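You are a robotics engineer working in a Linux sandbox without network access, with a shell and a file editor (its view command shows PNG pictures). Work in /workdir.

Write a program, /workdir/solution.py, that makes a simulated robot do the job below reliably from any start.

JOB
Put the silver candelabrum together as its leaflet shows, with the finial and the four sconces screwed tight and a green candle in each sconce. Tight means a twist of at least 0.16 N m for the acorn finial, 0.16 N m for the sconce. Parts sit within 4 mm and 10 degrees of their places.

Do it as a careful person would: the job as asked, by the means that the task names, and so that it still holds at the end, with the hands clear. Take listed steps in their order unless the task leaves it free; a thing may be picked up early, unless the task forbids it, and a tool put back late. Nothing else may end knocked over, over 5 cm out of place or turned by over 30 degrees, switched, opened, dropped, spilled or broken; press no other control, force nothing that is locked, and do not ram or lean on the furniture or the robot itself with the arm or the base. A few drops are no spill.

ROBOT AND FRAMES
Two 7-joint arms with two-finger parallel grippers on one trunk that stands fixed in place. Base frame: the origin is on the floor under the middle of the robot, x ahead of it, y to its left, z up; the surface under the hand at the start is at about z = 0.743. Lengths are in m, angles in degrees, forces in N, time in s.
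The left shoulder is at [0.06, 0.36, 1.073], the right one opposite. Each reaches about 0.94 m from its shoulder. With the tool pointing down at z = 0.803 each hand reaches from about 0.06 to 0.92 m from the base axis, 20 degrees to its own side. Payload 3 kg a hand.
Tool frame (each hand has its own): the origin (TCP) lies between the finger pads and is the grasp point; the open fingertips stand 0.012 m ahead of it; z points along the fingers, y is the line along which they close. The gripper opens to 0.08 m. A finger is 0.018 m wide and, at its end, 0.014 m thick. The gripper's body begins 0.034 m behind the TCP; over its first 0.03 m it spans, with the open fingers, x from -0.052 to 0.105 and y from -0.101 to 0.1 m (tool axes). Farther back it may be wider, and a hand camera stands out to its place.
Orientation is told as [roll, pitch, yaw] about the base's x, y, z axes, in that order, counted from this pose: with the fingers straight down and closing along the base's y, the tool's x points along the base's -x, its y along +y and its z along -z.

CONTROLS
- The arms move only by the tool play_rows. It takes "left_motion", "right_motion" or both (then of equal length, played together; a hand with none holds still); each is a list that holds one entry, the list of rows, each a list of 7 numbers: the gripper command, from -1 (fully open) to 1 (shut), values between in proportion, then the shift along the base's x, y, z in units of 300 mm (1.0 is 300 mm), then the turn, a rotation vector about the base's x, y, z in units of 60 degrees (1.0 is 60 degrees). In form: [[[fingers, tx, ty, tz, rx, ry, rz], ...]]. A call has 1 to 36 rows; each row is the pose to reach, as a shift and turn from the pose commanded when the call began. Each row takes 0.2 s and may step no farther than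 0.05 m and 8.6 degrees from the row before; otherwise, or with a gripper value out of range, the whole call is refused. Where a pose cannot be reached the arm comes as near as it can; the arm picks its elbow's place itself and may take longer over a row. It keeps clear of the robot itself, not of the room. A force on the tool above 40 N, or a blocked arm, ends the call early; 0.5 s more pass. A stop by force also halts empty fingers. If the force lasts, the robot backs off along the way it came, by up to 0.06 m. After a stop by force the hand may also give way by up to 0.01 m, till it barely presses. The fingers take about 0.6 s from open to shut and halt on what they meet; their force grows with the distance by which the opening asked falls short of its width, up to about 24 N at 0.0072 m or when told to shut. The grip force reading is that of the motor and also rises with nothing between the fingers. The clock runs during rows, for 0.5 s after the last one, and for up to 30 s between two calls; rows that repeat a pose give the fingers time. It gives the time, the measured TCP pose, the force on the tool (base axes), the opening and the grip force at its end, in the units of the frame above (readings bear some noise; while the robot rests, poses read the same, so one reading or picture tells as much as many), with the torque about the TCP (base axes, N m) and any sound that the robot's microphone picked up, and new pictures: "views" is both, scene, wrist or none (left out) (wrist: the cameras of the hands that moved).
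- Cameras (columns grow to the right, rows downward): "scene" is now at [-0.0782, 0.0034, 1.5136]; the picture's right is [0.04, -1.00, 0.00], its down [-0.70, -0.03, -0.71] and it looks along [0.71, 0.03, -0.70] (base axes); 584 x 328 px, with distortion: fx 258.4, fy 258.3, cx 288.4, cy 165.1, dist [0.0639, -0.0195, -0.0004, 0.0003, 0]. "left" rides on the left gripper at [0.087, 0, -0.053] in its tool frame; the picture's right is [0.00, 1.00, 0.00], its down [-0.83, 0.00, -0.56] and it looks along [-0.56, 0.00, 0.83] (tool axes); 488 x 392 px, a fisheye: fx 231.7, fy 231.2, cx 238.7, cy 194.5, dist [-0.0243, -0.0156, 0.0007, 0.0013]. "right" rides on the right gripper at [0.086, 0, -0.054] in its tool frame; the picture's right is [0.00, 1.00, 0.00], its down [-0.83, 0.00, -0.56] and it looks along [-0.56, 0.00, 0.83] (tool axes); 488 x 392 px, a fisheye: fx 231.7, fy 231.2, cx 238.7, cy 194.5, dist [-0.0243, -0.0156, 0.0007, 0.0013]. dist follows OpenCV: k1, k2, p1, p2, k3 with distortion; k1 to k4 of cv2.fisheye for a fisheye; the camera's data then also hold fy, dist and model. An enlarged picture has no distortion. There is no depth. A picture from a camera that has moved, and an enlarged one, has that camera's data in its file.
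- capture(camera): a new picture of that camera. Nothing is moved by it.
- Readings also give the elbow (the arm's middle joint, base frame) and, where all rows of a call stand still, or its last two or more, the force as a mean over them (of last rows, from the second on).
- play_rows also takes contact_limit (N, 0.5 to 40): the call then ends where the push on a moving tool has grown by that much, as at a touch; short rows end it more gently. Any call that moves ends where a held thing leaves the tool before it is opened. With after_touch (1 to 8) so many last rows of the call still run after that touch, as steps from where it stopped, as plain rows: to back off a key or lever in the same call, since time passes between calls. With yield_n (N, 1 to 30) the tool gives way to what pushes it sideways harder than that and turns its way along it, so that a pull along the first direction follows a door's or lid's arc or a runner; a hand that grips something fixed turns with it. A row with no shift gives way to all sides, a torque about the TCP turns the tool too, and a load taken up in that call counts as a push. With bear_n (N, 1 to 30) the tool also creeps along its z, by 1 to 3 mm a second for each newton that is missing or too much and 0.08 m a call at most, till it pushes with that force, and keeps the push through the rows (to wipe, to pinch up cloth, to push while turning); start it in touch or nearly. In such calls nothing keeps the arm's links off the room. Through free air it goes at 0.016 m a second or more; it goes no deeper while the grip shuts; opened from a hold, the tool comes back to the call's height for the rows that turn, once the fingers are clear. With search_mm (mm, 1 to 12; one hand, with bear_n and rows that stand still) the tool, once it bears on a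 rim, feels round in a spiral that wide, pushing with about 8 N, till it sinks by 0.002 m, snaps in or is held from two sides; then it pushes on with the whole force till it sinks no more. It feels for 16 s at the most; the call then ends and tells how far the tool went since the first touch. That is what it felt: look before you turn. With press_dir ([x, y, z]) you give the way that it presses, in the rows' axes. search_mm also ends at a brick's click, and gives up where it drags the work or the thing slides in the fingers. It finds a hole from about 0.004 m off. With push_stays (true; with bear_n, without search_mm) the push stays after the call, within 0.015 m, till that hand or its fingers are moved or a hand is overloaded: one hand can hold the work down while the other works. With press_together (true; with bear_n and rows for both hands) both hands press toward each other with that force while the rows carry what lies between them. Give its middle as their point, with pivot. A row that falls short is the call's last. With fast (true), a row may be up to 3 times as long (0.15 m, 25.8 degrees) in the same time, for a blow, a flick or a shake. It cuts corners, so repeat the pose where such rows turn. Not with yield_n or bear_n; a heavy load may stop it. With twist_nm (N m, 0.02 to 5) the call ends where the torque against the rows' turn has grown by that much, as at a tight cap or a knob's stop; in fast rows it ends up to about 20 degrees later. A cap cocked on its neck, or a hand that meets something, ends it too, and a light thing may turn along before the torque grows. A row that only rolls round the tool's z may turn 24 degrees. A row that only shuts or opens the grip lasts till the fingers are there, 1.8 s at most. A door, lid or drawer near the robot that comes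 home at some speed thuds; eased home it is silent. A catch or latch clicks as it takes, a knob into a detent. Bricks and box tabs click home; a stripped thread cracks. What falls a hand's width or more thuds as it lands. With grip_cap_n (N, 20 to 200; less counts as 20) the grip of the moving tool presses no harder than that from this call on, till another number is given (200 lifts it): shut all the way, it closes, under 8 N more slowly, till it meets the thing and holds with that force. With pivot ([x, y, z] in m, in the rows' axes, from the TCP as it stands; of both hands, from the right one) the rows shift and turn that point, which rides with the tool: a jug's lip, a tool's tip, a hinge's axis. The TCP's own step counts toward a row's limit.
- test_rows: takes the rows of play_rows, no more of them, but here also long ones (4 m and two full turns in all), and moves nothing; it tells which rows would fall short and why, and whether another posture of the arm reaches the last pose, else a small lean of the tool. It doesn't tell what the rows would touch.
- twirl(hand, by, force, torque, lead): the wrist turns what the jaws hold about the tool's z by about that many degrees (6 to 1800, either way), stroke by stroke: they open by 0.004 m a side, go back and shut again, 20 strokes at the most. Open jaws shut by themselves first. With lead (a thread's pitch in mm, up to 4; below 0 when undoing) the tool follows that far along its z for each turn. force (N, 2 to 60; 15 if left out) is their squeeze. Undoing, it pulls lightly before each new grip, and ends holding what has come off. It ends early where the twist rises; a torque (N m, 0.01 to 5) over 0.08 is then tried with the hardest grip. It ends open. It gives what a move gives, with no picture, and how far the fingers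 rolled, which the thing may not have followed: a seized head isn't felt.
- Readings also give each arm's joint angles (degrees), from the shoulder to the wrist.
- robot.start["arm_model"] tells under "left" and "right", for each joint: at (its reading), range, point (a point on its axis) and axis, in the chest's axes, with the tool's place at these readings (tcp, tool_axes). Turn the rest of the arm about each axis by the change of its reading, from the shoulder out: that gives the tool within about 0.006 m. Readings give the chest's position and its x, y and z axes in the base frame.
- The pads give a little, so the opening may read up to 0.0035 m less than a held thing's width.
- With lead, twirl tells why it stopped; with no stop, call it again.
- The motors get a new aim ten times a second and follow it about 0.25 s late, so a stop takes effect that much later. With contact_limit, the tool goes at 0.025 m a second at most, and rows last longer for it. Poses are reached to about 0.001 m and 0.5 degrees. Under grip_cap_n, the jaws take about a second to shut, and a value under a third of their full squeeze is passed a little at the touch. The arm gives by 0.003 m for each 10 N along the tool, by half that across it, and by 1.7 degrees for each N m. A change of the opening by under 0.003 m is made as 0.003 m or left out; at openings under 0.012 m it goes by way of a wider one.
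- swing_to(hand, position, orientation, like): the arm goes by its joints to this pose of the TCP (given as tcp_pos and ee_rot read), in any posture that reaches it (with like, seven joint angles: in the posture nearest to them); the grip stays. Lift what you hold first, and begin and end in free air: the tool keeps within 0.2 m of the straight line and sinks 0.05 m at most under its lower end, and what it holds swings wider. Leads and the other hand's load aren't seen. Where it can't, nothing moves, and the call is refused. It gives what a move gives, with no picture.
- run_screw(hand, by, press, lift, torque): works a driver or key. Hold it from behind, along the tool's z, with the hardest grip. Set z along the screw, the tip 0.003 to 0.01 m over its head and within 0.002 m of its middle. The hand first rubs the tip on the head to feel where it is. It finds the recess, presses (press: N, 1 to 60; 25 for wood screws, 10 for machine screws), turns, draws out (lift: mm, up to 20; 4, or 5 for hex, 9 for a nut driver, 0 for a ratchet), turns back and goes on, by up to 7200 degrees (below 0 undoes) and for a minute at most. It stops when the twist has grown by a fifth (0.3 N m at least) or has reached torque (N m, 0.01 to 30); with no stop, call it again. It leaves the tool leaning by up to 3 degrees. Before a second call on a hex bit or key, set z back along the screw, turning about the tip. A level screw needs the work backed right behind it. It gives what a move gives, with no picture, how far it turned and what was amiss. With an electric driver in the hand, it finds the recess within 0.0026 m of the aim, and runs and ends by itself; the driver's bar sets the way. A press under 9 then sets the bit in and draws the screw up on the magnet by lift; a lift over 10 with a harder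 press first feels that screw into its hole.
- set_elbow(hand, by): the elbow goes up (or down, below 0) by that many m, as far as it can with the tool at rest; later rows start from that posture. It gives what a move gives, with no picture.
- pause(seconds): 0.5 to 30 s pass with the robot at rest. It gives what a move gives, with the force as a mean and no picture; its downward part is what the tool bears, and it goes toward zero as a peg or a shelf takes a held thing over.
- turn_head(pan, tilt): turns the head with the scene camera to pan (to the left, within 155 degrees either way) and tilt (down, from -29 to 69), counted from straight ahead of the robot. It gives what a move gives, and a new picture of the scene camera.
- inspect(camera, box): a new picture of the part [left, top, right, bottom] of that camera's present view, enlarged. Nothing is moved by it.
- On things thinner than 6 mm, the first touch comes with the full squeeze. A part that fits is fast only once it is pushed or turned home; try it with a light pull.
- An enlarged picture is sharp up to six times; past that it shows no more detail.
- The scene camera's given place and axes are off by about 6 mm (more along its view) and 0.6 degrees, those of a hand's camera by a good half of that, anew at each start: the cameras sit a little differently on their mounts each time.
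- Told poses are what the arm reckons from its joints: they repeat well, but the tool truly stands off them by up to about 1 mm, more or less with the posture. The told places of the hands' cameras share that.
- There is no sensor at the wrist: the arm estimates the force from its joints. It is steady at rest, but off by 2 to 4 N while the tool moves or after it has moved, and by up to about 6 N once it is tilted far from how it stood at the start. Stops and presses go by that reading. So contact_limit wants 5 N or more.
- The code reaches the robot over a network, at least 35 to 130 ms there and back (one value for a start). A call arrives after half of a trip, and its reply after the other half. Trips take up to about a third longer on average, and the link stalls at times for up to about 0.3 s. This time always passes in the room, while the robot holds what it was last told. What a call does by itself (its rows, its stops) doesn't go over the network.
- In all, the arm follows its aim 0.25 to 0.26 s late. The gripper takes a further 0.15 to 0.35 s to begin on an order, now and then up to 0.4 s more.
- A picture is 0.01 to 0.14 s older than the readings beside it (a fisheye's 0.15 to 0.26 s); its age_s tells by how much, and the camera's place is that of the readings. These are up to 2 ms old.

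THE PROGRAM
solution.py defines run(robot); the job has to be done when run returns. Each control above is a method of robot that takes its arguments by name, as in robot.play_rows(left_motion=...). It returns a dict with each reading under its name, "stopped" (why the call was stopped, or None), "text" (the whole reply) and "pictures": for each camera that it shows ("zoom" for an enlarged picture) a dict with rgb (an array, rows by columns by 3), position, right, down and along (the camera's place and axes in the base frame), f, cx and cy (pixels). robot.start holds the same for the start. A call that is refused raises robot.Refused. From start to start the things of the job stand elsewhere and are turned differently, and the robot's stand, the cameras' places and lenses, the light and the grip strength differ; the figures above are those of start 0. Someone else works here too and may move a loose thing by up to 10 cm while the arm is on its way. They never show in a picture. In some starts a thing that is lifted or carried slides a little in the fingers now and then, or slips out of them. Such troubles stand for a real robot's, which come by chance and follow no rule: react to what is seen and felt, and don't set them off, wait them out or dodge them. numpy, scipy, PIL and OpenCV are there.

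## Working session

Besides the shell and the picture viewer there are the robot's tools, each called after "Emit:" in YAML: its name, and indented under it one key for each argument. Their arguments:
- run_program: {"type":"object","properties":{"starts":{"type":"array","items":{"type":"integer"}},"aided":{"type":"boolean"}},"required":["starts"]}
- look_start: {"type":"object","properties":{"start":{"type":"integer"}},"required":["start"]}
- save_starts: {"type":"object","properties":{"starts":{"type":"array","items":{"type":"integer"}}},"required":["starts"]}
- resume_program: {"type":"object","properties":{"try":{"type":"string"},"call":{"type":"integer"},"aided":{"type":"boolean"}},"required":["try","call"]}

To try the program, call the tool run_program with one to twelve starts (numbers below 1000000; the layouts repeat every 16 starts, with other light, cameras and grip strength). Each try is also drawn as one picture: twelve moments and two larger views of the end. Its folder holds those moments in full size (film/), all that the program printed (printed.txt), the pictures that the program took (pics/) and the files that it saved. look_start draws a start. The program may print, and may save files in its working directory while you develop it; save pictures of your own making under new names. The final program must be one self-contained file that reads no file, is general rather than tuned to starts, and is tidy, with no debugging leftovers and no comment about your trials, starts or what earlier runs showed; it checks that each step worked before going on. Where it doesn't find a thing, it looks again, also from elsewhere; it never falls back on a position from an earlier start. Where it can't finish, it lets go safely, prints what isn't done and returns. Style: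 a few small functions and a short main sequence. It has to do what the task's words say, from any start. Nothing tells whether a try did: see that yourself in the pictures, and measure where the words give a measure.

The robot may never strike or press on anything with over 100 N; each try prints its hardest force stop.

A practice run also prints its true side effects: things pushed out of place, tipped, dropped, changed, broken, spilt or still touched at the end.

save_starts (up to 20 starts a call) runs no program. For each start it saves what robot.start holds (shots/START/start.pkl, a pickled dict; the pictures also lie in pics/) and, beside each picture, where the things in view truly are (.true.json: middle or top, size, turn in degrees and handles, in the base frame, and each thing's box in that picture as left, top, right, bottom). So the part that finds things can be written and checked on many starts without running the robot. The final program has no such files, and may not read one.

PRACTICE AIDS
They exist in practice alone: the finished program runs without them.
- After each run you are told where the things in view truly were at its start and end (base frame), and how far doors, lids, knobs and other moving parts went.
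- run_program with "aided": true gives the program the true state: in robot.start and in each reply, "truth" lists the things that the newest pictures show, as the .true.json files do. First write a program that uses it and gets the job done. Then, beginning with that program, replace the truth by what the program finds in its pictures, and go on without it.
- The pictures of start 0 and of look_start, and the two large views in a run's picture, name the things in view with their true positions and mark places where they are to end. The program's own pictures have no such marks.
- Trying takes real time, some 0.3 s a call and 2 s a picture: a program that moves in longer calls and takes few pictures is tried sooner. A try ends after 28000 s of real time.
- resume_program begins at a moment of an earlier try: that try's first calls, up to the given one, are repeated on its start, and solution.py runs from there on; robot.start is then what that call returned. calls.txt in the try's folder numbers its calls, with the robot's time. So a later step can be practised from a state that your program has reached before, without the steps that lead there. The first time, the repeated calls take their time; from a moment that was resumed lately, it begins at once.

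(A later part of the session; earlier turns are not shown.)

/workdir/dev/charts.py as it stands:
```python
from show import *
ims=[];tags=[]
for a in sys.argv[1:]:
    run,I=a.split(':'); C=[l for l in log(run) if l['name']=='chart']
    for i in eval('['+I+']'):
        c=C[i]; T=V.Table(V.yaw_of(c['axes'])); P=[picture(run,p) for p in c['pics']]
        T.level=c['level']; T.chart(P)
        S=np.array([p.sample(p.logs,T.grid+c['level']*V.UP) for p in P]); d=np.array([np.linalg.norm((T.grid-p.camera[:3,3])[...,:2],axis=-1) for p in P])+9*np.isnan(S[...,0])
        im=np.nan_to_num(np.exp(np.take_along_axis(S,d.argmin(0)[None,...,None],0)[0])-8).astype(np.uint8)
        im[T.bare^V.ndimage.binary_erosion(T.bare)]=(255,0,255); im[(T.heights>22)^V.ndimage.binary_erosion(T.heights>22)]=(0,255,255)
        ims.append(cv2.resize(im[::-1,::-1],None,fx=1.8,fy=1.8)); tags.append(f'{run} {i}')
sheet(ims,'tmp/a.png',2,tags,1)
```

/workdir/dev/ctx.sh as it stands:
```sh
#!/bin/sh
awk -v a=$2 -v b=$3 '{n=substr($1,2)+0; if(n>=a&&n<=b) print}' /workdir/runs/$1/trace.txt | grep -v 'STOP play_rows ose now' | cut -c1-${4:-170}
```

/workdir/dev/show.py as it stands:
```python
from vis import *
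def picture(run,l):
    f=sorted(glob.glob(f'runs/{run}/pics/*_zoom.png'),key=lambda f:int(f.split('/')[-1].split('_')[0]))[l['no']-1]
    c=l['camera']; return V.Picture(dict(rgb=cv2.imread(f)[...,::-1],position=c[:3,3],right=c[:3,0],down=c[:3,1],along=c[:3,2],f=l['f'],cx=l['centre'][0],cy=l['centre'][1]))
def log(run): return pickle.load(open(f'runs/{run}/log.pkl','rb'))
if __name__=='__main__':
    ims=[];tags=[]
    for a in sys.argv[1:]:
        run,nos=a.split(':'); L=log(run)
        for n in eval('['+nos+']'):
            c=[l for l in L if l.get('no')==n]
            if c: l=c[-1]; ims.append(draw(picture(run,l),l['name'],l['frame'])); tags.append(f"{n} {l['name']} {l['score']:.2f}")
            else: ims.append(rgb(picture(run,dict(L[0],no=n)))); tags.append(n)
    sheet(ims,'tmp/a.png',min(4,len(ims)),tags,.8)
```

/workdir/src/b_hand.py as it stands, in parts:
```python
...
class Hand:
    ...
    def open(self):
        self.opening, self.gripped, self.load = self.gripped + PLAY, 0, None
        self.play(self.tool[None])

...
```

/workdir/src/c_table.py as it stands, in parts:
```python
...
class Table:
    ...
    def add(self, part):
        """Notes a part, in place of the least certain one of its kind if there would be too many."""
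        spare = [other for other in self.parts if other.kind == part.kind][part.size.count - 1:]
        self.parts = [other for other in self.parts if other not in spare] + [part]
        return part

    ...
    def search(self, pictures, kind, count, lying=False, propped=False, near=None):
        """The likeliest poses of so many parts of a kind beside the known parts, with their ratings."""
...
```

Emit:
run_program:
  starts: [108,111,118,3,8,1,5,9]
  aided: true

```text
start 108: the program ran to its end; ended at 3172 s after 1331 calls; force stops 1, the hardest at 40 N; side effects: cdl wax1 on the floor; cdl finial was dropped, not set down; cdl sconce1 was dropped, not set down; cdl sconce2 was dropped, not set down; picture: runs/034_start108/film.png
truly, at the start (base frame, m): candelabrum foot middle [0.71, 0.021, 0.805], turned -86.0 degrees; baluster stem middle [0.611, 0.109, 0.769], turned -92.0 degrees; four-armed branch middle [0.835, 0.197, 0.757], turned -91.0 degrees; drip pan middle [0.59, -0.05, 0.739], turned -84.0 degrees; green candle middle [0.668, -0.223, 0.789], turned -95.0 degrees; drip pan middle [0.831, -0.015, 0.739], turned -65.0 degrees; green candle middle [0.727, -0.229, 0.789], turned -95.0 degrees; drip pan middle [0.712, -0.102, 0.739], turned -94.0 degrees; green candle middle [0.787, -0.234, 0.789], turned -95.0 degrees; drip pan middle [0.899, -0.112, 0.739], turned -95.0 degrees; green candle middle [0.847, -0.24, 0.789], turned -95.0 degrees; acorn finial middle [0.672, 0.16, 0.753], turned -57.0 degrees; sconce middle [0.567, -0.166, 0.753], turned -72.0 degrees; sconce middle [0.634, -0.154, 0.753], turned -75.0 degrees; sconce middle [0.701, -0.165, 0.753], turned -101.0 degrees; sconce middle [0.827, -0.155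, 0.753], turned -114.0 degrees
truly, at the end (base frame, m): candelabrum foot middle [0.617, -0.506, 0.805], turned -130.0 degrees; baluster stem middle [0.618, -0.506, 0.799], turned -137.0 degrees; four-armed branch middle [0.618, -0.506, 0.857], turned 141.0 degrees; drip pan middle [0.701, -0.498, 0.876], turned -123.0 degrees; green candle middle [0.533, -0.515, 0.941], turned 109.0 degrees; drip pan middle [0.609, -0.422, 0.876], turned -171.0 degrees; green candle middle [0.368, -0.615, 0.004], turned 60.0 degrees; drip pan middle [0.626, -0.591, 0.875], turned -89.0 degrees; green candle middle [0.702, -0.498, 0.941], turned -90.0 degrees; drip pan middle [0.534, -0.515, 0.875], turned -77.0 degrees; green candle middle [0.626, -0.59, 0.941], turned -51.0 degrees; acorn finial middle [0.617, -0.506, 0.889], turned -109.0 degrees; sconce middle [0.702, -0.498, 0.894], turned -133.0 degrees; sconce middle [0.626, -0.59, 0.894], turned -17.0 degrees; sconce middle [0.762, -0.461, 0.749], turned 47.0 degrees; sconce middle [0.533, -0.514, 0.894], turned -157.0 degrees
failed ['sconce'] True

start 111: the program ran to its end; ended at 2687 s after 1180 calls; force stops 0; side effects: none; picture: runs/034_start111/film.png
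truly, at the start (base frame, m): candelabrum foot middle [0.761, 0.177, 0.814], turned -102.0 degrees; baluster stem middle [0.616, 0.161, 0.779], turned -63.0 degrees; four-armed branch middle [0.783, 0.367, 0.766], turned -66.0 degrees; drip pan middle [0.632, 0.065, 0.749], turned -67.0 degrees; green candle middle [0.631, -0.145, 0.799], turned -85.0 degrees; drip pan middle [0.71, 0.051, 0.749], turned -87.0 degrees; green candle middle [0.691, -0.14, 0.799], turned -85.0 degrees; drip pan middle [0.781, 0.023, 0.749], turned -90.0 degrees; green candle middle [0.75, -0.134, 0.799], turned -85.0 degrees; drip pan middle [0.858, -0.012, 0.749], turned -89.0 degrees; green candle middle [0.81, -0.129, 0.799], turned -85.0 degrees; acorn finial middle [0.534, 0.329, 0.763], turned -79.0 degrees; sconce middle [0.653, -0.047, 0.763], turned -75.0 degrees; sconce middle [0.7, -0.057, 0.763], turned -83.0 degrees; sconce middle [0.786, -0.046, 0.763], turned -105.0 degrees; sconce middle [0.876, -0.077, 0.763], turned -59.0 degrees
truly, at the end (base frame, m): candelabrum foot middle [0.687, -0.432, 0.814], turned -151.0 degrees; baluster stem middle [0.686, -0.431, 0.809], turned 31.0 degrees; four-armed branch middle [0.687, -0.432, 0.866], turned -62.0 degrees; drip pan middle [0.662, -0.513, 0.885], turned -124.0 degrees; green candle middle [0.768, -0.456, 0.951], turned -178.0 degrees; drip pan middle [0.606, -0.407, 0.885], turned 168.0 degrees; green candle middle [0.587, 0.167, 0.794], turned -50.0 degrees; drip pan middle [0.768, -0.456, 0.885], turned 162.0 degrees; green candle middle [0.662, -0.513, 0.951], turned -96.0 degrees; drip pan middle [0.711, -0.351, 0.885], turned 28.0 degrees; green candle middle [0.605, -0.407, 0.951], turned -122.0 degrees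; acorn finial middle [0.687, -0.432, 0.899], turned 139.0 degrees; sconce middle [0.662, -0.513, 0.904], turned -39.0 degrees; sconce middle [0.605, -0.407, 0.904], turned -168.0 degrees; sconce middle [0.768, -0.456, 0.904], turned 178.0 degrees; sconce middle [0.901, -0.099, 0.758], turned -123.0 degrees
failed ['sconce'] True

start 118: the program ran to its end; ended at 1941 s after 908 calls; force stops 0; side effects: none; picture: runs/034_start118/film.png
truly, at the start (base frame, m): candelabrum foot middle [0.541, -0.497, 0.802], turned -123.0 degrees; baluster stem middle [0.633, -0.36, 0.767], turned -143.0 degrees; four-armed branch middle [0.751, -0.432, 0.754], turned -125.0 degrees; drip pan middle [0.385, -0.525, 0.737], turned -111.0 degrees; green candle middle [0.295, -0.618, 0.787], turned -141.0 degrees; drip pan middle [0.434, -0.578, 0.737], turned -137.0 degrees; green candle middle [0.332, -0.665, 0.787], turned -141.0 degrees; drip pan middle [0.485, -0.628, 0.737], turned -129.0 degrees; green candle middle [0.37, -0.712, 0.787], turned -141.0 degrees; drip pan middle [0.594, -0.64, 0.737], turned -122.0 degrees; green candle middle [0.407, -0.758, 0.787], turned -141.0 degrees; acorn finial middle [0.65, -0.265, 0.751], turned -129.0 degrees; sconce middle [0.331, -0.475, 0.751], turned -120.0 degrees; sconce middle [0.365, -0.603, 0.751], turned -130.0 degrees; sconce middle [0.454, -0.69, 0.751], turned -140.0 degrees; sconce middle [0.515, -0.787, 0.751], turned -127.0 degrees
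truly, at the end (base frame, m): candelabrum foot middle [0.026, -0.897, 0.802], turned 180.0 degrees; baluster stem middle [0.027, -0.897, 0.797], turned -77.0 degrees; four-armed branch middle [0.027, -0.898, 0.854], turned 180.0 degrees; drip pan middle [0.086, -0.958, 0.87], turned -128.0 degrees; green candle middle [-0.031, -0.96, 0.939], turned 166.0 degrees; drip pan middle [0.124, -0.866, 0.737], turned 171.0 degrees; green candle middle [0.088, -0.96, 0.936], turned 180.0 degrees; drip pan middle [-0.033, -0.958, 0.873], turned 85.0 degrees; green candle middle [0.141, -0.928, 0.742], turned 110.0 degrees; drip pan middle [0.087, -0.838, 0.873], turned 159.0 degrees; green candle middle [0.089, -0.84, 0.939], turned -169.0 degrees; acorn finial middle [0.026, -0.897, 0.887], turned 126.0 degrees; sconce middle [-0.033, -0.959, 0.892], turned 165.0 degrees; sconce middle [0.365, -0.603, 0.751], turned -130.0 degrees; sconce middle [0.087, -0.959, 0.889], turned -102.0 degrees; sconce middle [0.088, -0.839, 0.892], turned -126.0 degrees
failed ['pan'] True

start 3: the program ran to its end; ended at 1734 s after 857 calls; force stops 0; side effects: orr mars arm was pushed out of place; picture: runs/034_start3/film.png
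truly, at the start (base frame, m): candelabrum foot middle [0.764, 0.022, 0.815], turned -86.0 degrees; baluster stem middle [0.661, 0.17, 0.779], turned -93.0 degrees; four-armed branch middle [0.846, 0.205, 0.766], turned -85.0 degrees; drip pan middle [0.633, -0.084, 0.749], turned -96.0 degrees; green candle middle [0.638, -0.239, 0.799], turned -97.0 degrees; drip pan middle [0.705, -0.1, 0.749], turned -94.0 degrees; green candle middle [0.698, -0.247, 0.799], turned -97.0 degrees; drip pan middle [0.784, -0.097, 0.749], turned -122.0 degrees; green candle middle [0.757, -0.255, 0.799], turned -97.0 degrees; drip pan middle [0.877, -0.082, 0.749], turned -106.0 degrees; green candle middle [0.817, -0.263, 0.799], turned -97.0 degrees; acorn finial middle [0.678, 0.274, 0.763], turned -108.0 degrees; sconce middle [0.558, -0.115, 0.763], turned -73.0 degrees; sconce middle [0.66, -0.158, 0.763], turned -68.0 degrees; sconce middle [0.772, -0.178, 0.763], turned -89.0 degrees; sconce middle [0.875, -0.182, 0.763], turned -94.0 degrees
truly, at the end (base frame, m): candelabrum foot middle [0.598, -0.524, 0.815], turned -122.0 degrees; baluster stem middle [0.598, -0.523, 0.809], turned -174.0 degrees; four-armed branch middle [0.598, -0.523, 0.866], turned 147.0 degrees; drip pan middle [0.615, -0.606, 0.885], turned -99.0 degrees; green candle middle [0.616, -0.606, 0.951], turned -145.0 degrees; drip pan middle [0.515, -0.541, 0.885], turned 174.0 degrees; green candle middle [0.515, -0.542, 0.951], turned 174.0 degrees; drip pan middle [0.681, -0.506, 0.885], turned -80.0 degrees; green candle middle [0.681, -0.505, 0.951], turned -119.0 degrees; drip pan middle [0.58, -0.441, 0.885], turned -131.0 degrees; green candle middle [0.58, -0.441, 0.951], turned -164.0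 degrees; acorn finial middle [0.598, -0.524, 0.899], turned 175.0 degrees; sconce middle [0.681, -0.505, 0.904], turned -106.0 degrees; sconce middle [0.58, -0.441, 0.904], turned 28.0 degrees; sconce middle [0.616, -0.606, 0.904], turned -30.0 degrees; sconce middle [0.515, -0.542, 0.904], turned -134.0 degrees
failed [] True

start 8: the program ran to its end; ended at 2886 s after 1141 calls; force stops 0; side effects: none; picture: runs/034_start8/film.png
truly, at the start (base frame, m): candelabrum foot middle [0.795, 0.034, 0.808], turned -123.0 degrees; baluster stem middle [0.693, 0.169, 0.773], turned -109.0 degrees; four-armed branch middle [0.828, 0.243, 0.76], turned -86.0 degrees; drip pan middle [0.638, -0.002, 0.743], turned -95.0 degrees; green candle middle [0.583, -0.227, 0.793], turned -102.0 degrees; drip pan middle [0.715, -0.098, 0.743], turned -89.0 degrees; green candle middle [0.642, -0.239, 0.793], turned -102.0 degrees; drip pan middle [0.792, -0.093, 0.743], turned -94.0 degrees; green candle middle [0.701, -0.252, 0.793], turned -102.0 degrees; drip pan middle [0.857, -0.097, 0.743], turned -95.0 degrees; green candle middle [0.759, -0.265, 0.793], turned -102.0 degrees; acorn finial middle [0.637, 0.193, 0.757], turned -126.0 degrees; sconce middle [0.643, -0.149, 0.757], turned -77.0 degrees; sconce middle [0.705, -0.169, 0.757], turned -82.0 degrees; sconce middle [0.776, -0.163, 0.757], turned -95.0 degrees; sconce middle [0.839, -0.159, 0.757], turned -64.0 degrees
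truly, at the end (base frame, m): candelabrum foot middle [0.61, -0.508, 0.808], turned -164.0 degrees; baluster stem middle [0.609, -0.508, 0.803], turned 176.0 degrees; four-armed branch middle [0.61, -0.508, 0.86], turned -77.0 degrees; drip pan middle [0.565, -0.58, 0.879], turned 155.0 degrees; green candle middle [0.667, -0.32, 0.748], turned -47.0 degrees; drip pan middle [0.655, -0.436, 0.879], turned -127.0 degrees; green candle middle [0.654, -0.436, 0.945], turned -126.0 degrees; drip pan middle [0.683, -0.553, 0.879], turned -138.0 degrees; green candle middle [0.566, -0.58, 0.945], turned 21.0 degrees; drip pan middle [0.538, -0.464, 0.879], turned -48.0 degrees; green candle middle [0.689, -0.376, 0.748], turned 7.0 degrees; acorn finial middle [0.61, -0.508, 0.893], turned -179.0 degrees; sconce middle [0.565, -0.58, 0.898], turned -22.0 degrees; sconce middle [0.682, -0.552, 0.898], turned -97.0 degrees; sconce middle [0.655, -0.436, 0.898], turned -133.0 degrees; sconce middle [0.696, -0.248, 0.776], turned -84.0 degrees
failed ['sconce', 'candle'] True

start 1: the program ran to its end; ended at 2093 s after 964 calls; force stops 0; side effects: none; picture: runs/034_start1/film.png
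truly, at the start (base frame, m): candelabrum foot middle [0.702, 0.118, 0.811], turned -90.0 degrees; baluster stem middle [0.602, 0.221, 0.776], turned -75.0 degrees; four-armed branch middle [0.775, 0.286, 0.763], turned -91.0 degrees; drip pan middle [0.564, 0.035, 0.746], turned -100.0 degrees; green candle middle [0.655, -0.178, 0.796], turned -84.0 degrees; drip pan middle [0.68, -0.009, 0.746], turned -95.0 degrees; green candle middle [0.715, -0.172, 0.796], turned -84.0 degrees; drip pan middle [0.765, -0.005, 0.746], turned -76.0 degrees; green candle middle [0.775, -0.166, 0.796], turned -84.0 degrees; drip pan middle [0.849, 0.082, 0.746], turned -122.0 degrees; green candle middle [0.834, -0.16, 0.796], turned -84.0 degrees; acorn finial middle [0.572, 0.322, 0.76], turned -93.0 degrees; sconce middle [0.6, -0.106, 0.76], turned -77.0 degrees; sconce middle [0.697, -0.086, 0.76], turned -96.0 degrees; sconce middle [0.752, -0.081, 0.76], turned -48.0 degrees; sconce middle [0.867, -0.085, 0.76], turned -76.0 degrees
truly, at the end (base frame, m): candelabrum foot middle [0.631, -0.399, 0.811], turned -136.0 degrees; baluster stem middle [0.631, -0.399, 0.806], turned -159.0 degrees; four-armed branch middle [0.631, -0.399, 0.863], turned 135.0 degrees; drip pan middle [0.632, -0.089, 0.746], turned -109.0 degrees; green candle middle [0.795, -0.324, 0.751], turned 160.0 degrees; drip pan middle [0.717, -0.399, 0.882], turned 174.0 degrees; green candle middle [0.716, -0.399, 0.948], turned -114.0 degrees; drip pan middle [0.632, -0.484, 0.881], turned -174.0 degrees; green candle middle [0.632, -0.485, 0.947], turned -112.0 degrees; drip pan middle [0.547, -0.4, 0.882], turned -18.0 degrees; green candle middle [0.546, -0.401, 0.948], turned -96.0 degrees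; acorn finial middle [0.631, -0.399, 0.896], turned -171.0 degrees; sconce middle [0.632, -0.484, 0.9], turned -86.0 degrees; sconce middle [0.716, -0.399, 0.901], turned -133.0 degrees; sconce middle [0.546, -0.4, 0.901], turned 12.0 degrees; sconce middle [0.867, -0.085, 0.76], turned -76.0 degrees
failed ['pan'] True

start 5: the program ran to its end; ended at 3093 s after 1352 calls; force stops 0; side effects: none; picture: runs/034_start5/film.png
truly, at the start (base frame, m): candelabrum foot middle [0.781, 0.106, 0.813], turned -93.0 degrees; baluster stem middle [0.623, 0.203, 0.777], turned -84.0 degrees; four-armed branch middle [0.786, 0.299, 0.764], turned -80.0 degrees; drip pan middle [0.639, -0.085, 0.747], turned -100.0 degrees; green candle middle [0.643, -0.182, 0.797], turned -83.0 degrees; drip pan middle [0.646, 0.068, 0.747], turned -54.0 degrees; green candle middle [0.703, -0.174, 0.797], turned -83.0 degrees; drip pan middle [0.722, -0.014, 0.747], turned -88.0 degrees; green candle middle [0.762, -0.166, 0.797], turned -83.0 degrees; drip pan middle [0.832, -0.031, 0.747], turned -121.0 degrees; green candle middle [0.822, -0.159, 0.797], turned -83.0 degrees; acorn finial middle [0.677, 0.253, 0.761], turned -85.0 degrees; sconce middle [0.573, -0.009, 0.761], turned -54.0 degrees; sconce middle [0.717, -0.096, 0.761], turned -94.0 degrees; sconce middle [0.814, -0.1, 0.761], turned -84.0 degrees; sconce middle [0.902, -0.115, 0.761], turned -87.0 degrees
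truly, at the end (base frame, m): candelabrum foot middle [0.668, -0.466, 0.813], turned -133.0 degrees; baluster stem middle [0.668, -0.465, 0.807], turned 102.0 degrees; four-armed branch middle [0.668, -0.466, 0.864], turned -132.0 degrees; drip pan middle [0.584, -0.47, 0.883], turned -84.0 degrees; green candle middle [0.907, -0.384, 0.754], turned -117.0 degrees; drip pan middle [0.753, -0.462, 0.883], turned 174.0 degrees; green candle middle [0.753, -0.462, 0.949], turned 155.0 degrees; drip pan middle [0.672, -0.55, 0.883], turned -55.0 degrees; green candle middle [0.672, -0.551, 0.949], turned 119.0 degrees; drip pan middle [0.664, -0.382, 0.883], turned -57.0 degrees; green candle middle [0.843, -0.044, 0.752], turned -168.0 degrees; acorn finial middle [0.668, -0.466, 0.897], turned -150.0 degrees; sconce middle [0.752, -0.462, 0.902], turned -71.0 degrees; sconce middle [0.672, -0.551, 0.902], turned -47.0 degrees; sconce middle [0.583, -0.47, 0.902], turned -153.0 degrees; sconce middle [0.663, -0.381, 0.902], turned -51.0 degrees
failed ['candle', 'candle'] True

start 9: the program ran to its end; ended at 1598 s after 705 calls; force stops 0; side effects: none; picture: runs/034_start9/film.png
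truly, at the start (base frame, m): candelabrum foot middle [0.712, 0.018, 0.805], turned -96.0 degrees; baluster stem middle [0.672, 0.164, 0.769], turned -80.0 degrees; four-armed branch middle [0.817, 0.206, 0.757], turned -101.0 degrees; drip pan middle [0.613, -0.093, 0.739], turned -128.0 degrees; green candle middle [0.546, -0.305, 0.789], turned -78.0 degrees; drip pan middle [0.7, -0.112, 0.739], turned -96.0 degrees; green candle middle [0.605, -0.292, 0.789], turned -78.0 degrees; drip pan middle [0.77, -0.131, 0.739], turned -89.0 degrees; green candle middle [0.663, -0.28, 0.789], turned -78.0 degrees; drip pan middle [0.851, -0.011, 0.739], turned -131.0 degrees; green candle middle [0.722, -0.267, 0.789], turned -78.0 degrees; acorn finial middle [0.605, 0.178, 0.753], turned -132.0 degrees; sconce middle [0.578, -0.168, 0.753], turned -98.0 degrees; sconce middle [0.673, -0.175, 0.753], turned -94.0 degrees; sconce middle [0.777, -0.196, 0.753], turned -87.0 degrees; sconce middle [0.828, -0.21, 0.753], turned -82.0 degrees
truly, at the end (base frame, m): candelabrum foot middle [0.571, -0.595, 0.805], turned -120.0 degrees; baluster stem middle [0.57, -0.595, 0.799], turned -134.0 degrees; four-armed branch middle [0.571, -0.595, 0.857], turned 149.0 degrees; drip pan middle [0.653, -0.574, 0.875], turned 134.0 degrees; green candle middle [0.489, -0.617, 0.941], turned -94.0 degrees; drip pan middle [0.593, -0.677, 0.875], turned -150.0 degrees; green candle middle [0.592, -0.4, 0.784], turned -89.0 degrees; drip pan middle [0.489, -0.616, 0.875], turned 165.0 degrees; green candle middle [0.592, -0.677, 0.941], turned -116.0 degrees; drip pan middle [0.549, -0.513, 0.876], turned 131.0 degrees; green candle middle [0.653, -0.574, 0.941], turned -108.0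 degrees; acorn finial middle [0.571, -0.595, 0.889], turned 159.0 degrees; sconce middle [0.489, -0.616, 0.894], turned 71.0 degrees; sconce middle [0.592, -0.677, 0.894], turned -68.0 degrees; sconce middle [0.653, -0.574, 0.894], turned -132.0 degrees; sconce middle [0.883, -0.126, 0.749], turned -9.0 degrees
failed ['sconce'] True
```

```bash
cd /workdir && cat > dev/sum2.py <<'E'
import sys,re
AB={'is not seen where it is expected':'unseen','the hand met something over the':'met','the fingers missed the':'missed','is found':'found','there is no way to grip the':'nogrip','does not go on':'noton','is not in its seat':'notseated','the ':'','has slipped':'SLIP'}
for run in sys.argv[1:]:
    run=run.replace('runs/',''); print('\n==',run,end=''); seen=set(); last=None; n=0; inj=''
    def put(s):
        global last,n
        if s==last: print('+',end=''); return
        last=s; print(' '+s,end='')
    for l in open(f'runs/{run}/trace.txt'):
        c=l.split()[0][1:]
        if 'INJECT' in l: inj=' '.join(f'{float(x):.2f}' for x in re.search(r'INJECT \w+ \[(.*)\]',l)[1].split())
        elif 'MISHAP' in l:
            s=l.split('MISHAP ')[1].strip()
            for a,b in AB.items(): s=s.replace(a,b)
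            if 'SLIP' in s: print(f'\n [{c}] {s} {inj or "REAL"}:',end=''); inj=''; last=None
            else: put(s.replace(' ','-')+';')
        elif 'FAILED' in l: put('**FAILED**')
        elif 'ODD' in l:
            m=re.search(r'ODD (\w+) \[(.*), (.*)\] z (\S+) tilt (\d+) (\w+) (#\d+)',l); key=(m[1],round(float(m[2]),2),round(float(m[3]),2),m[6])
            if key not in seen and (int(m[5])>4 or int(m[4])<60): seen.add(key); put(f"<{m[1][:2]} {key[1]} {key[2]} z{m[4]} t{m[5]} {m[6][0]}{m[7]}>")
print()
E
python3 dev/sum2.py runs/034*
```

```text
== 034_start1
 [63] stem SLIP 0.62 0.10 0.86: <st 0.62 0.14 z17 t84 l#19>
 [235] finial SLIP 0.58 0.13 0.90:
 [287] pan SLIP 0.63 -0.09 0.88: <pa 0.62 -0.09 z23 t69 m#47>
 [314] pan SLIP REAL:
 [410] pan SLIP 0.70 0.03 0.83:
 [439] pan SLIP 0.70 0.03 0.83:
 [469] pan SLIP 0.66 -0.19 0.94: missed-sconce;
 [524] pan SLIP 0.67 -0.12 0.90: no-pan-found;+++++++++++ **FAILED** met-sconce;
 [824] candle SLIP 0.69 -0.23 0.84:
 [873] candle SLIP 0.68 -0.21 1.01: <ca 0.8 -0.32 z10 t90 l#198>
 [924] candle SLIP 0.77 -0.24 0.91:
== 034_start108
 [61] stem SLIP REAL:
 [193] finial SLIP 0.66 -0.19 0.91: <fi 0.67 -0.19 z11 t90 m#35> finial-unseen; <fi 0.67 -0.19 z11 t90 l#43>
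 [247] sconce SLIP 0.62 -0.47 0.92: <sc 0.76 -0.46 z13 t89 l#50> finial-unseen; <ca 0.67 0.07 z8 t90 l#61> met-finial; no-finial-found; finial-unseen; met-finial;
 [580] pan SLIP 0.63 -0.49 0.94:
 [710] sconce SLIP 0.62 0.08 0.82:
 [760] sconce SLIP 0.61 0.09 0.92:
 [790] sconce SLIP 0.62 0.09 0.89: nogrip-sconce;+++++++++++ **FAILED**
 [1021] candle SLIP 0.72 -0.11 0.88:
 [1093] candle SLIP 0.68 -0.26 0.88: met-candle;+ candle-notseated; <ca 0.37 -0.61 z-732 t90 m#266>
 [1287] candle SLIP 0.59 -0.33 0.89:
== 034_start111
 [64] stem SLIP 0.67 -0.05 0.89: <st 0.73 -0.01 z16 t84 l#19> <sc 0.69 -0.1 z13 t89 m#19>
 [100] pan SLIP 0.58 0.17 0.83:
 [286] branch SLIP 0.71 0.02 0.86:
 [361] finial SLIP 0.70 -0.26 0.92:
 [410] pan SLIP REAL:
 [460] pan SLIP REAL: <sc 0.69 -0.1 z13 t89 l#74>
 [509] pan SLIP REAL:
 [560] pan SLIP REAL:
 [636] sconce SLIP 0.72 -0.64 0.84:
 [708] candle SLIP 0.69 0.02 0.81:
 [763] sconce SLIP 0.88 -0.08 0.84: <sc 0.9 -0.1 z13 t89 m#127> met-sconce; sconce-unseen; <sc 0.9 -0.1 z13 t89 l#143> nogrip-sconce;+++ sconce-unseen; nogrip-sconce;++++++ **FAILED**
 [1121] candle SLIP 0.75 -0.14 0.87:
== 034_start118 foot-does-not-stand-where-it-was-put;
 [94] stem SLIP REAL: <st 0.67 -0.32 z17 t84 l#26> <fi 0.65 -0.24 z19 t0 m#26>
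 [210] branch SLIP 0.75 -0.43 0.89:
 [244] branch SLIP 0.67 -0.49 0.89:
 [321] pan SLIP REAL:
 [377] pan SLIP 0.36 -0.57 0.88:
 [414] pan SLIP 0.19 -0.87 0.92:
 [470] pan SLIP 0.43 -0.58 0.82:
 [502] pan SLIP 0.11 -0.89 0.94: nogrip-pan;+++++++++++ **FAILED**
 [844] candle SLIP 0.19 -0.92 0.94: <ca 0.14 -0.93 z10 t90 l#183>
== 034_start3
 [82] stem SLIP 0.65 -0.05 0.88:
 [280] pan SLIP 0.70 -0.10 0.88:
 [397] sconce SLIP 0.66 -0.21 0.96:
 [450] sconce SLIP 0.64 -0.31 0.94:
 [552] candle SLIP 0.78 -0.44 0.90: <ca 0.85 -0.4 z13 t86 l#87>
 [602] candle SLIP 0.69 -0.39 1.03:
 [630] candle SLIP 0.64 -0.24 0.92:
 [709] candle SLIP 0.77 -0.36 0.81: <ca 0.81 -0.34 z17 t96 l#118>
 [774] candle SLIP 0.60 -0.11 0.77: <ca 0.65 -0.14 z10 t90 l#128>
== 034_start5
 [63] stem SLIP 0.65 0.06 0.86: <st 0.66 0.03 z19 t84 l#19>
 [257] pan SLIP 0.66 0.03 0.86:
 [287] pan SLIP 0.76 -0.26 0.91:
 [359] pan SLIP 0.64 -0.09 0.88:
 [412] pan SLIP 0.79 -0.01 0.82:
 [444] pan SLIP REAL:
 [517] sconce SLIP REAL:
 [596] sconce SLIP 0.72 -0.35 0.94:
 [687] candle SLIP 0.76 -0.17 0.84:
 [716] candle SLIP 0.69 -0.02 0.88:
 [743] candle SLIP REAL:
 [848] candle SLIP 0.75 -0.42 0.95: <ca 0.91 -0.38 z13 t87 l#142>
 [899] candle SLIP 0.70 -0.14 1.03: <ca 0.64 -0.09 z11 t90 l#152>
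 [930] candle SLIP 0.65 -0.03 1.03: <ca 0.63 -0.12 z11 t90 l#159> <ca 0.84 -0.04 z11 t90 l#159> nogrip-candle;+++++++++++ **FAILED** nogrip-candle;+++++++++++ **FAILED**
== 034_start8 missed-stem;
 [193] finial SLIP 0.59 0.15 0.78:
 [247] pan SLIP 0.71 -0.32 0.91:
 [298] pan SLIP 0.79 -0.26 0.89:
 [369] candle SLIP 0.75 -0.07 0.82: <ca 0.79 -0.03 z10 t90 l#66>
 [449] pan SLIP 0.72 0.00 0.79:
 [500] sconce SLIP 0.71 -0.26 0.88: <sc 0.71 -0.26 z44 t0 m#88> no-sconce-found; nogrip-sconce; no-sconce-found;+ sconce-unseen; no-sconce-found; nogrip-sconce; no-sconce-found; nogrip-sconce;+ no-sconce-found;+ **FAILED**
 [768] candle SLIP 0.68 -0.44 0.95: <ca 0.68 -0.38 z10 t90 l#173>
 [820] candle SLIP 0.63 -0.31 1.03: <ca 0.67 -0.32 z10 t90 l#183> <ca 0.69 -0.38 z10 t90 l#183> <sc 0.7 -0.25 z38 t50 m#183> nogrip-candle;++++++++++ **FAILED**
 [1058] candle SLIP 0.70 -0.11 0.78: <ca 0.75 -0.06 z10 t90 l#261>
== 034_start9
 [40] foot SLIP 0.71 0.02 0.86:
 [309] sconce SLIP 0.63 -0.33 0.89: <sc 0.64 -0.36 z14 t89 l#49>
 [361] sconce SLIP 0.83 -0.21 0.89: <sc 0.88 -0.13 z14 t89 m#59> sconce-unseen; no-sconce-found;++++ nogrip-sconce;++ no-sconce-found;++ **FAILED**
 [668] candle SLIP 0.59 -0.41 0.88:
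```

```bash
cd /workdir && dev/ctx.sh 034_start108 1093 1215 140 | grep -vE 'SURVEY|SPOT|STOP|ODD sconce' | head -50; dev/ctx.sh 034_start1 524 580 140 | grep -E 'ODD|PHAN'; python3 dev/charts.py 034_start1:12,13
```

```text
[1093 2644s] MISHAP the candle has slipped
[1105 2659s] ODD candle [0.667, 0.075] z 8 tilt 90 lying #234
[1105 2659s] ODD candle [0.687, -0.238] z 73 tilt 0 missed #234
[1105 2659s] PHANTOM candle [ 0.687 -0.238]
[1107 2693s]   #235 candle 0.08 d [ 4.  -2.8  2. ] 0.0 err [-87.8  75.9   0.6] tilt 0
[1109 2696s]   #236 candle 0.14 d [ 2.5 -2.  -2. ] 0.0 err [-89.4  76.7  -3.4] tilt 0
[1109 2696s] SEATED candle False 0.08 0.14
[1113 2702s]   #237 candle 0.45 d [9.7 1.2 0. ] 0.0 err [  9.7   1.4 -18.4] tilt 0
[1118 2706s]   #238 candle 0.60 d [ 5.7 -2.2  0. ] 0.0 err [ 15.4  -0.8 -18.4] tilt 0
[1121 2709s]   #239 candle 0.54 d [-1.   0.6  0. ] 0.0 err [ 14.5  -0.2 -18.4] tilt 0
[1121 2709s] PICK right candle [ 0.701 -0.238  0.817] y-11 t0
[1123 2714s]   SHORT right [ 0.701 -0.238  0.823] [ 0.5 -0.   3.1] [-0.1  0.  -0.1] [7.3, 37.2, 3.6, 103.1, -3.2, 39.8, 12.6]
[1123 2714s] MISHAP the hand met something over the candle
[1135 2729s] ODD candle [0.667, 0.075] z 8 tilt 90 lying #243
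[1135 2729s] ODD candle [0.687, -0.238] z 73 tilt 0 missed #243
[1135 2729s] PHANTOM candle [ 0.688 -0.238]
[1137 2764s]   #244 candle 0.08 d [-4.  -0.9 -2. ] 0.0 err [-96.   77.9  -3.4] tilt 0
[1139 2767s]   #245 candle 0.15 d [ 3.4 -1.3 -2. ] 0.0 err [-88.6  77.6  -3.4] tilt 0
[1139 2767s] SEATED candle False 0.08 0.15
[1143 2772s]   #246 candle 0.45 d [8.8 2.9 0. ] 0.0 err [  9.5   2.7 -18.4] tilt 0
[1148 2777s]   #247 candle 0.60 d [4.9 5.2 0. ] 0.0 err [ 14.4   7.9 -18.4] tilt 0
[1153 2782s]   #248 candle 0.59 d [ 0.3 -9.7  0. ] 0.0 err [ 14.7  -1.8 -18.4] tilt 0
[1158 2788s]   #249 candle 0.59 d [-2.8 12.   0. ] 0.0 err [ 11.8  10.2 -18.4] tilt 0
[1163 2794s]   #250 candle 0.63 d [  2.9 -12.    0. ] 0.0 err [ 14.7  -1.8 -18.4] tilt 0
[1168 2799s]   #251 candle 0.61 d [-0.6 -2.9  0. ] 0.0 err [ 14.1  -4.6 -18.4] tilt 0
[1168 2799s] PICK right candle [ 0.701 -0.243  0.817] y-25 t0
[1170 2804s]   SHORT right [ 0.701 -0.243  0.823] [1.7 0.7 2.9] [-0.   0.1  0.3] [15.5, 37.4, -5.5, 102.9, 5.2, 40.1, 22.4]
[1170 2804s] MISHAP the hand met something over the candle
[1182 2820s] ODD candle [0.667, 0.075] z 8 tilt 90 lying #255
[1182 2820s] ODD candle [0.687, -0.238] z 73 tilt 0 missed #255
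[1182 2820s] PHANTOM candle [ 0.688 -0.238]
[1184 2854s]   #256 candle 0.08 d [ 4.  -2.8  2. ] 0.0 err [-88.   76.4   0.5] tilt 0
[1186 2857s]   #257 candle 0.14 d [ 1.1 -2.6  1.5] 0.0 err [-90.9  76.6   0.1] tilt 0
[1186 2857s] SEATED candle False 0.08 0.14
[1190 2862s]   #258 candle 0.63 d [10.3 -0.9 11.9] 2.7 err [ 8.8 -0.4 -6.6] tilt 0
[1193 2865s]   #259 candle 0.76 d [-1.9 -0.2  0. ] 0.0 err [ 6.9 -0.6 -6.6] tilt 0
[1193 2865s] PICK right candle [ 0.693 -0.238  0.828] y-11 t3
[1202 2881s]   #260 sconce 0.74 d [ 0.4 -1.5  0. ] 0.0 err [ 0.5 -0.2 -1.4] tilt 0
[1206 2893s]   SHORT right [ 0.533 -0.514  0.965] [-0.3 -0.1 13.4] [ 0.2  0.  -0. ] [6.1, -1.6, -24.1, 135.0, -0.9, 46.5, 7.9]
[1207 2895s] INSERT candle [-0.5 -0.2 13.1] [0.1, -0.2, 2.3] w 18.9
[1209 2898s]   HEARD thud, thud
[1212 2901s]   #261 candle 0.09 d [-4.  -0.  -1.2] 0.0 err [-96.5  77.7  -2.6] tilt 0
[1214 2903s]   #262 candle 0.12 d [ 2.2  1.1 -2. ] 0.0 err [-90.4  78.9  -3.4] tilt 0
[1214 2903s] SEATED candle False 0.09 0.12
[1214 2903s] MISHAP the candle is not in its seat
[538 1144s] ODD pan [0.62, -0.089] z 23 tilt 69 missed #96
[576 1222s] ODD pan [0.62, -0.089] z 23 tilt 69 missed #105
```

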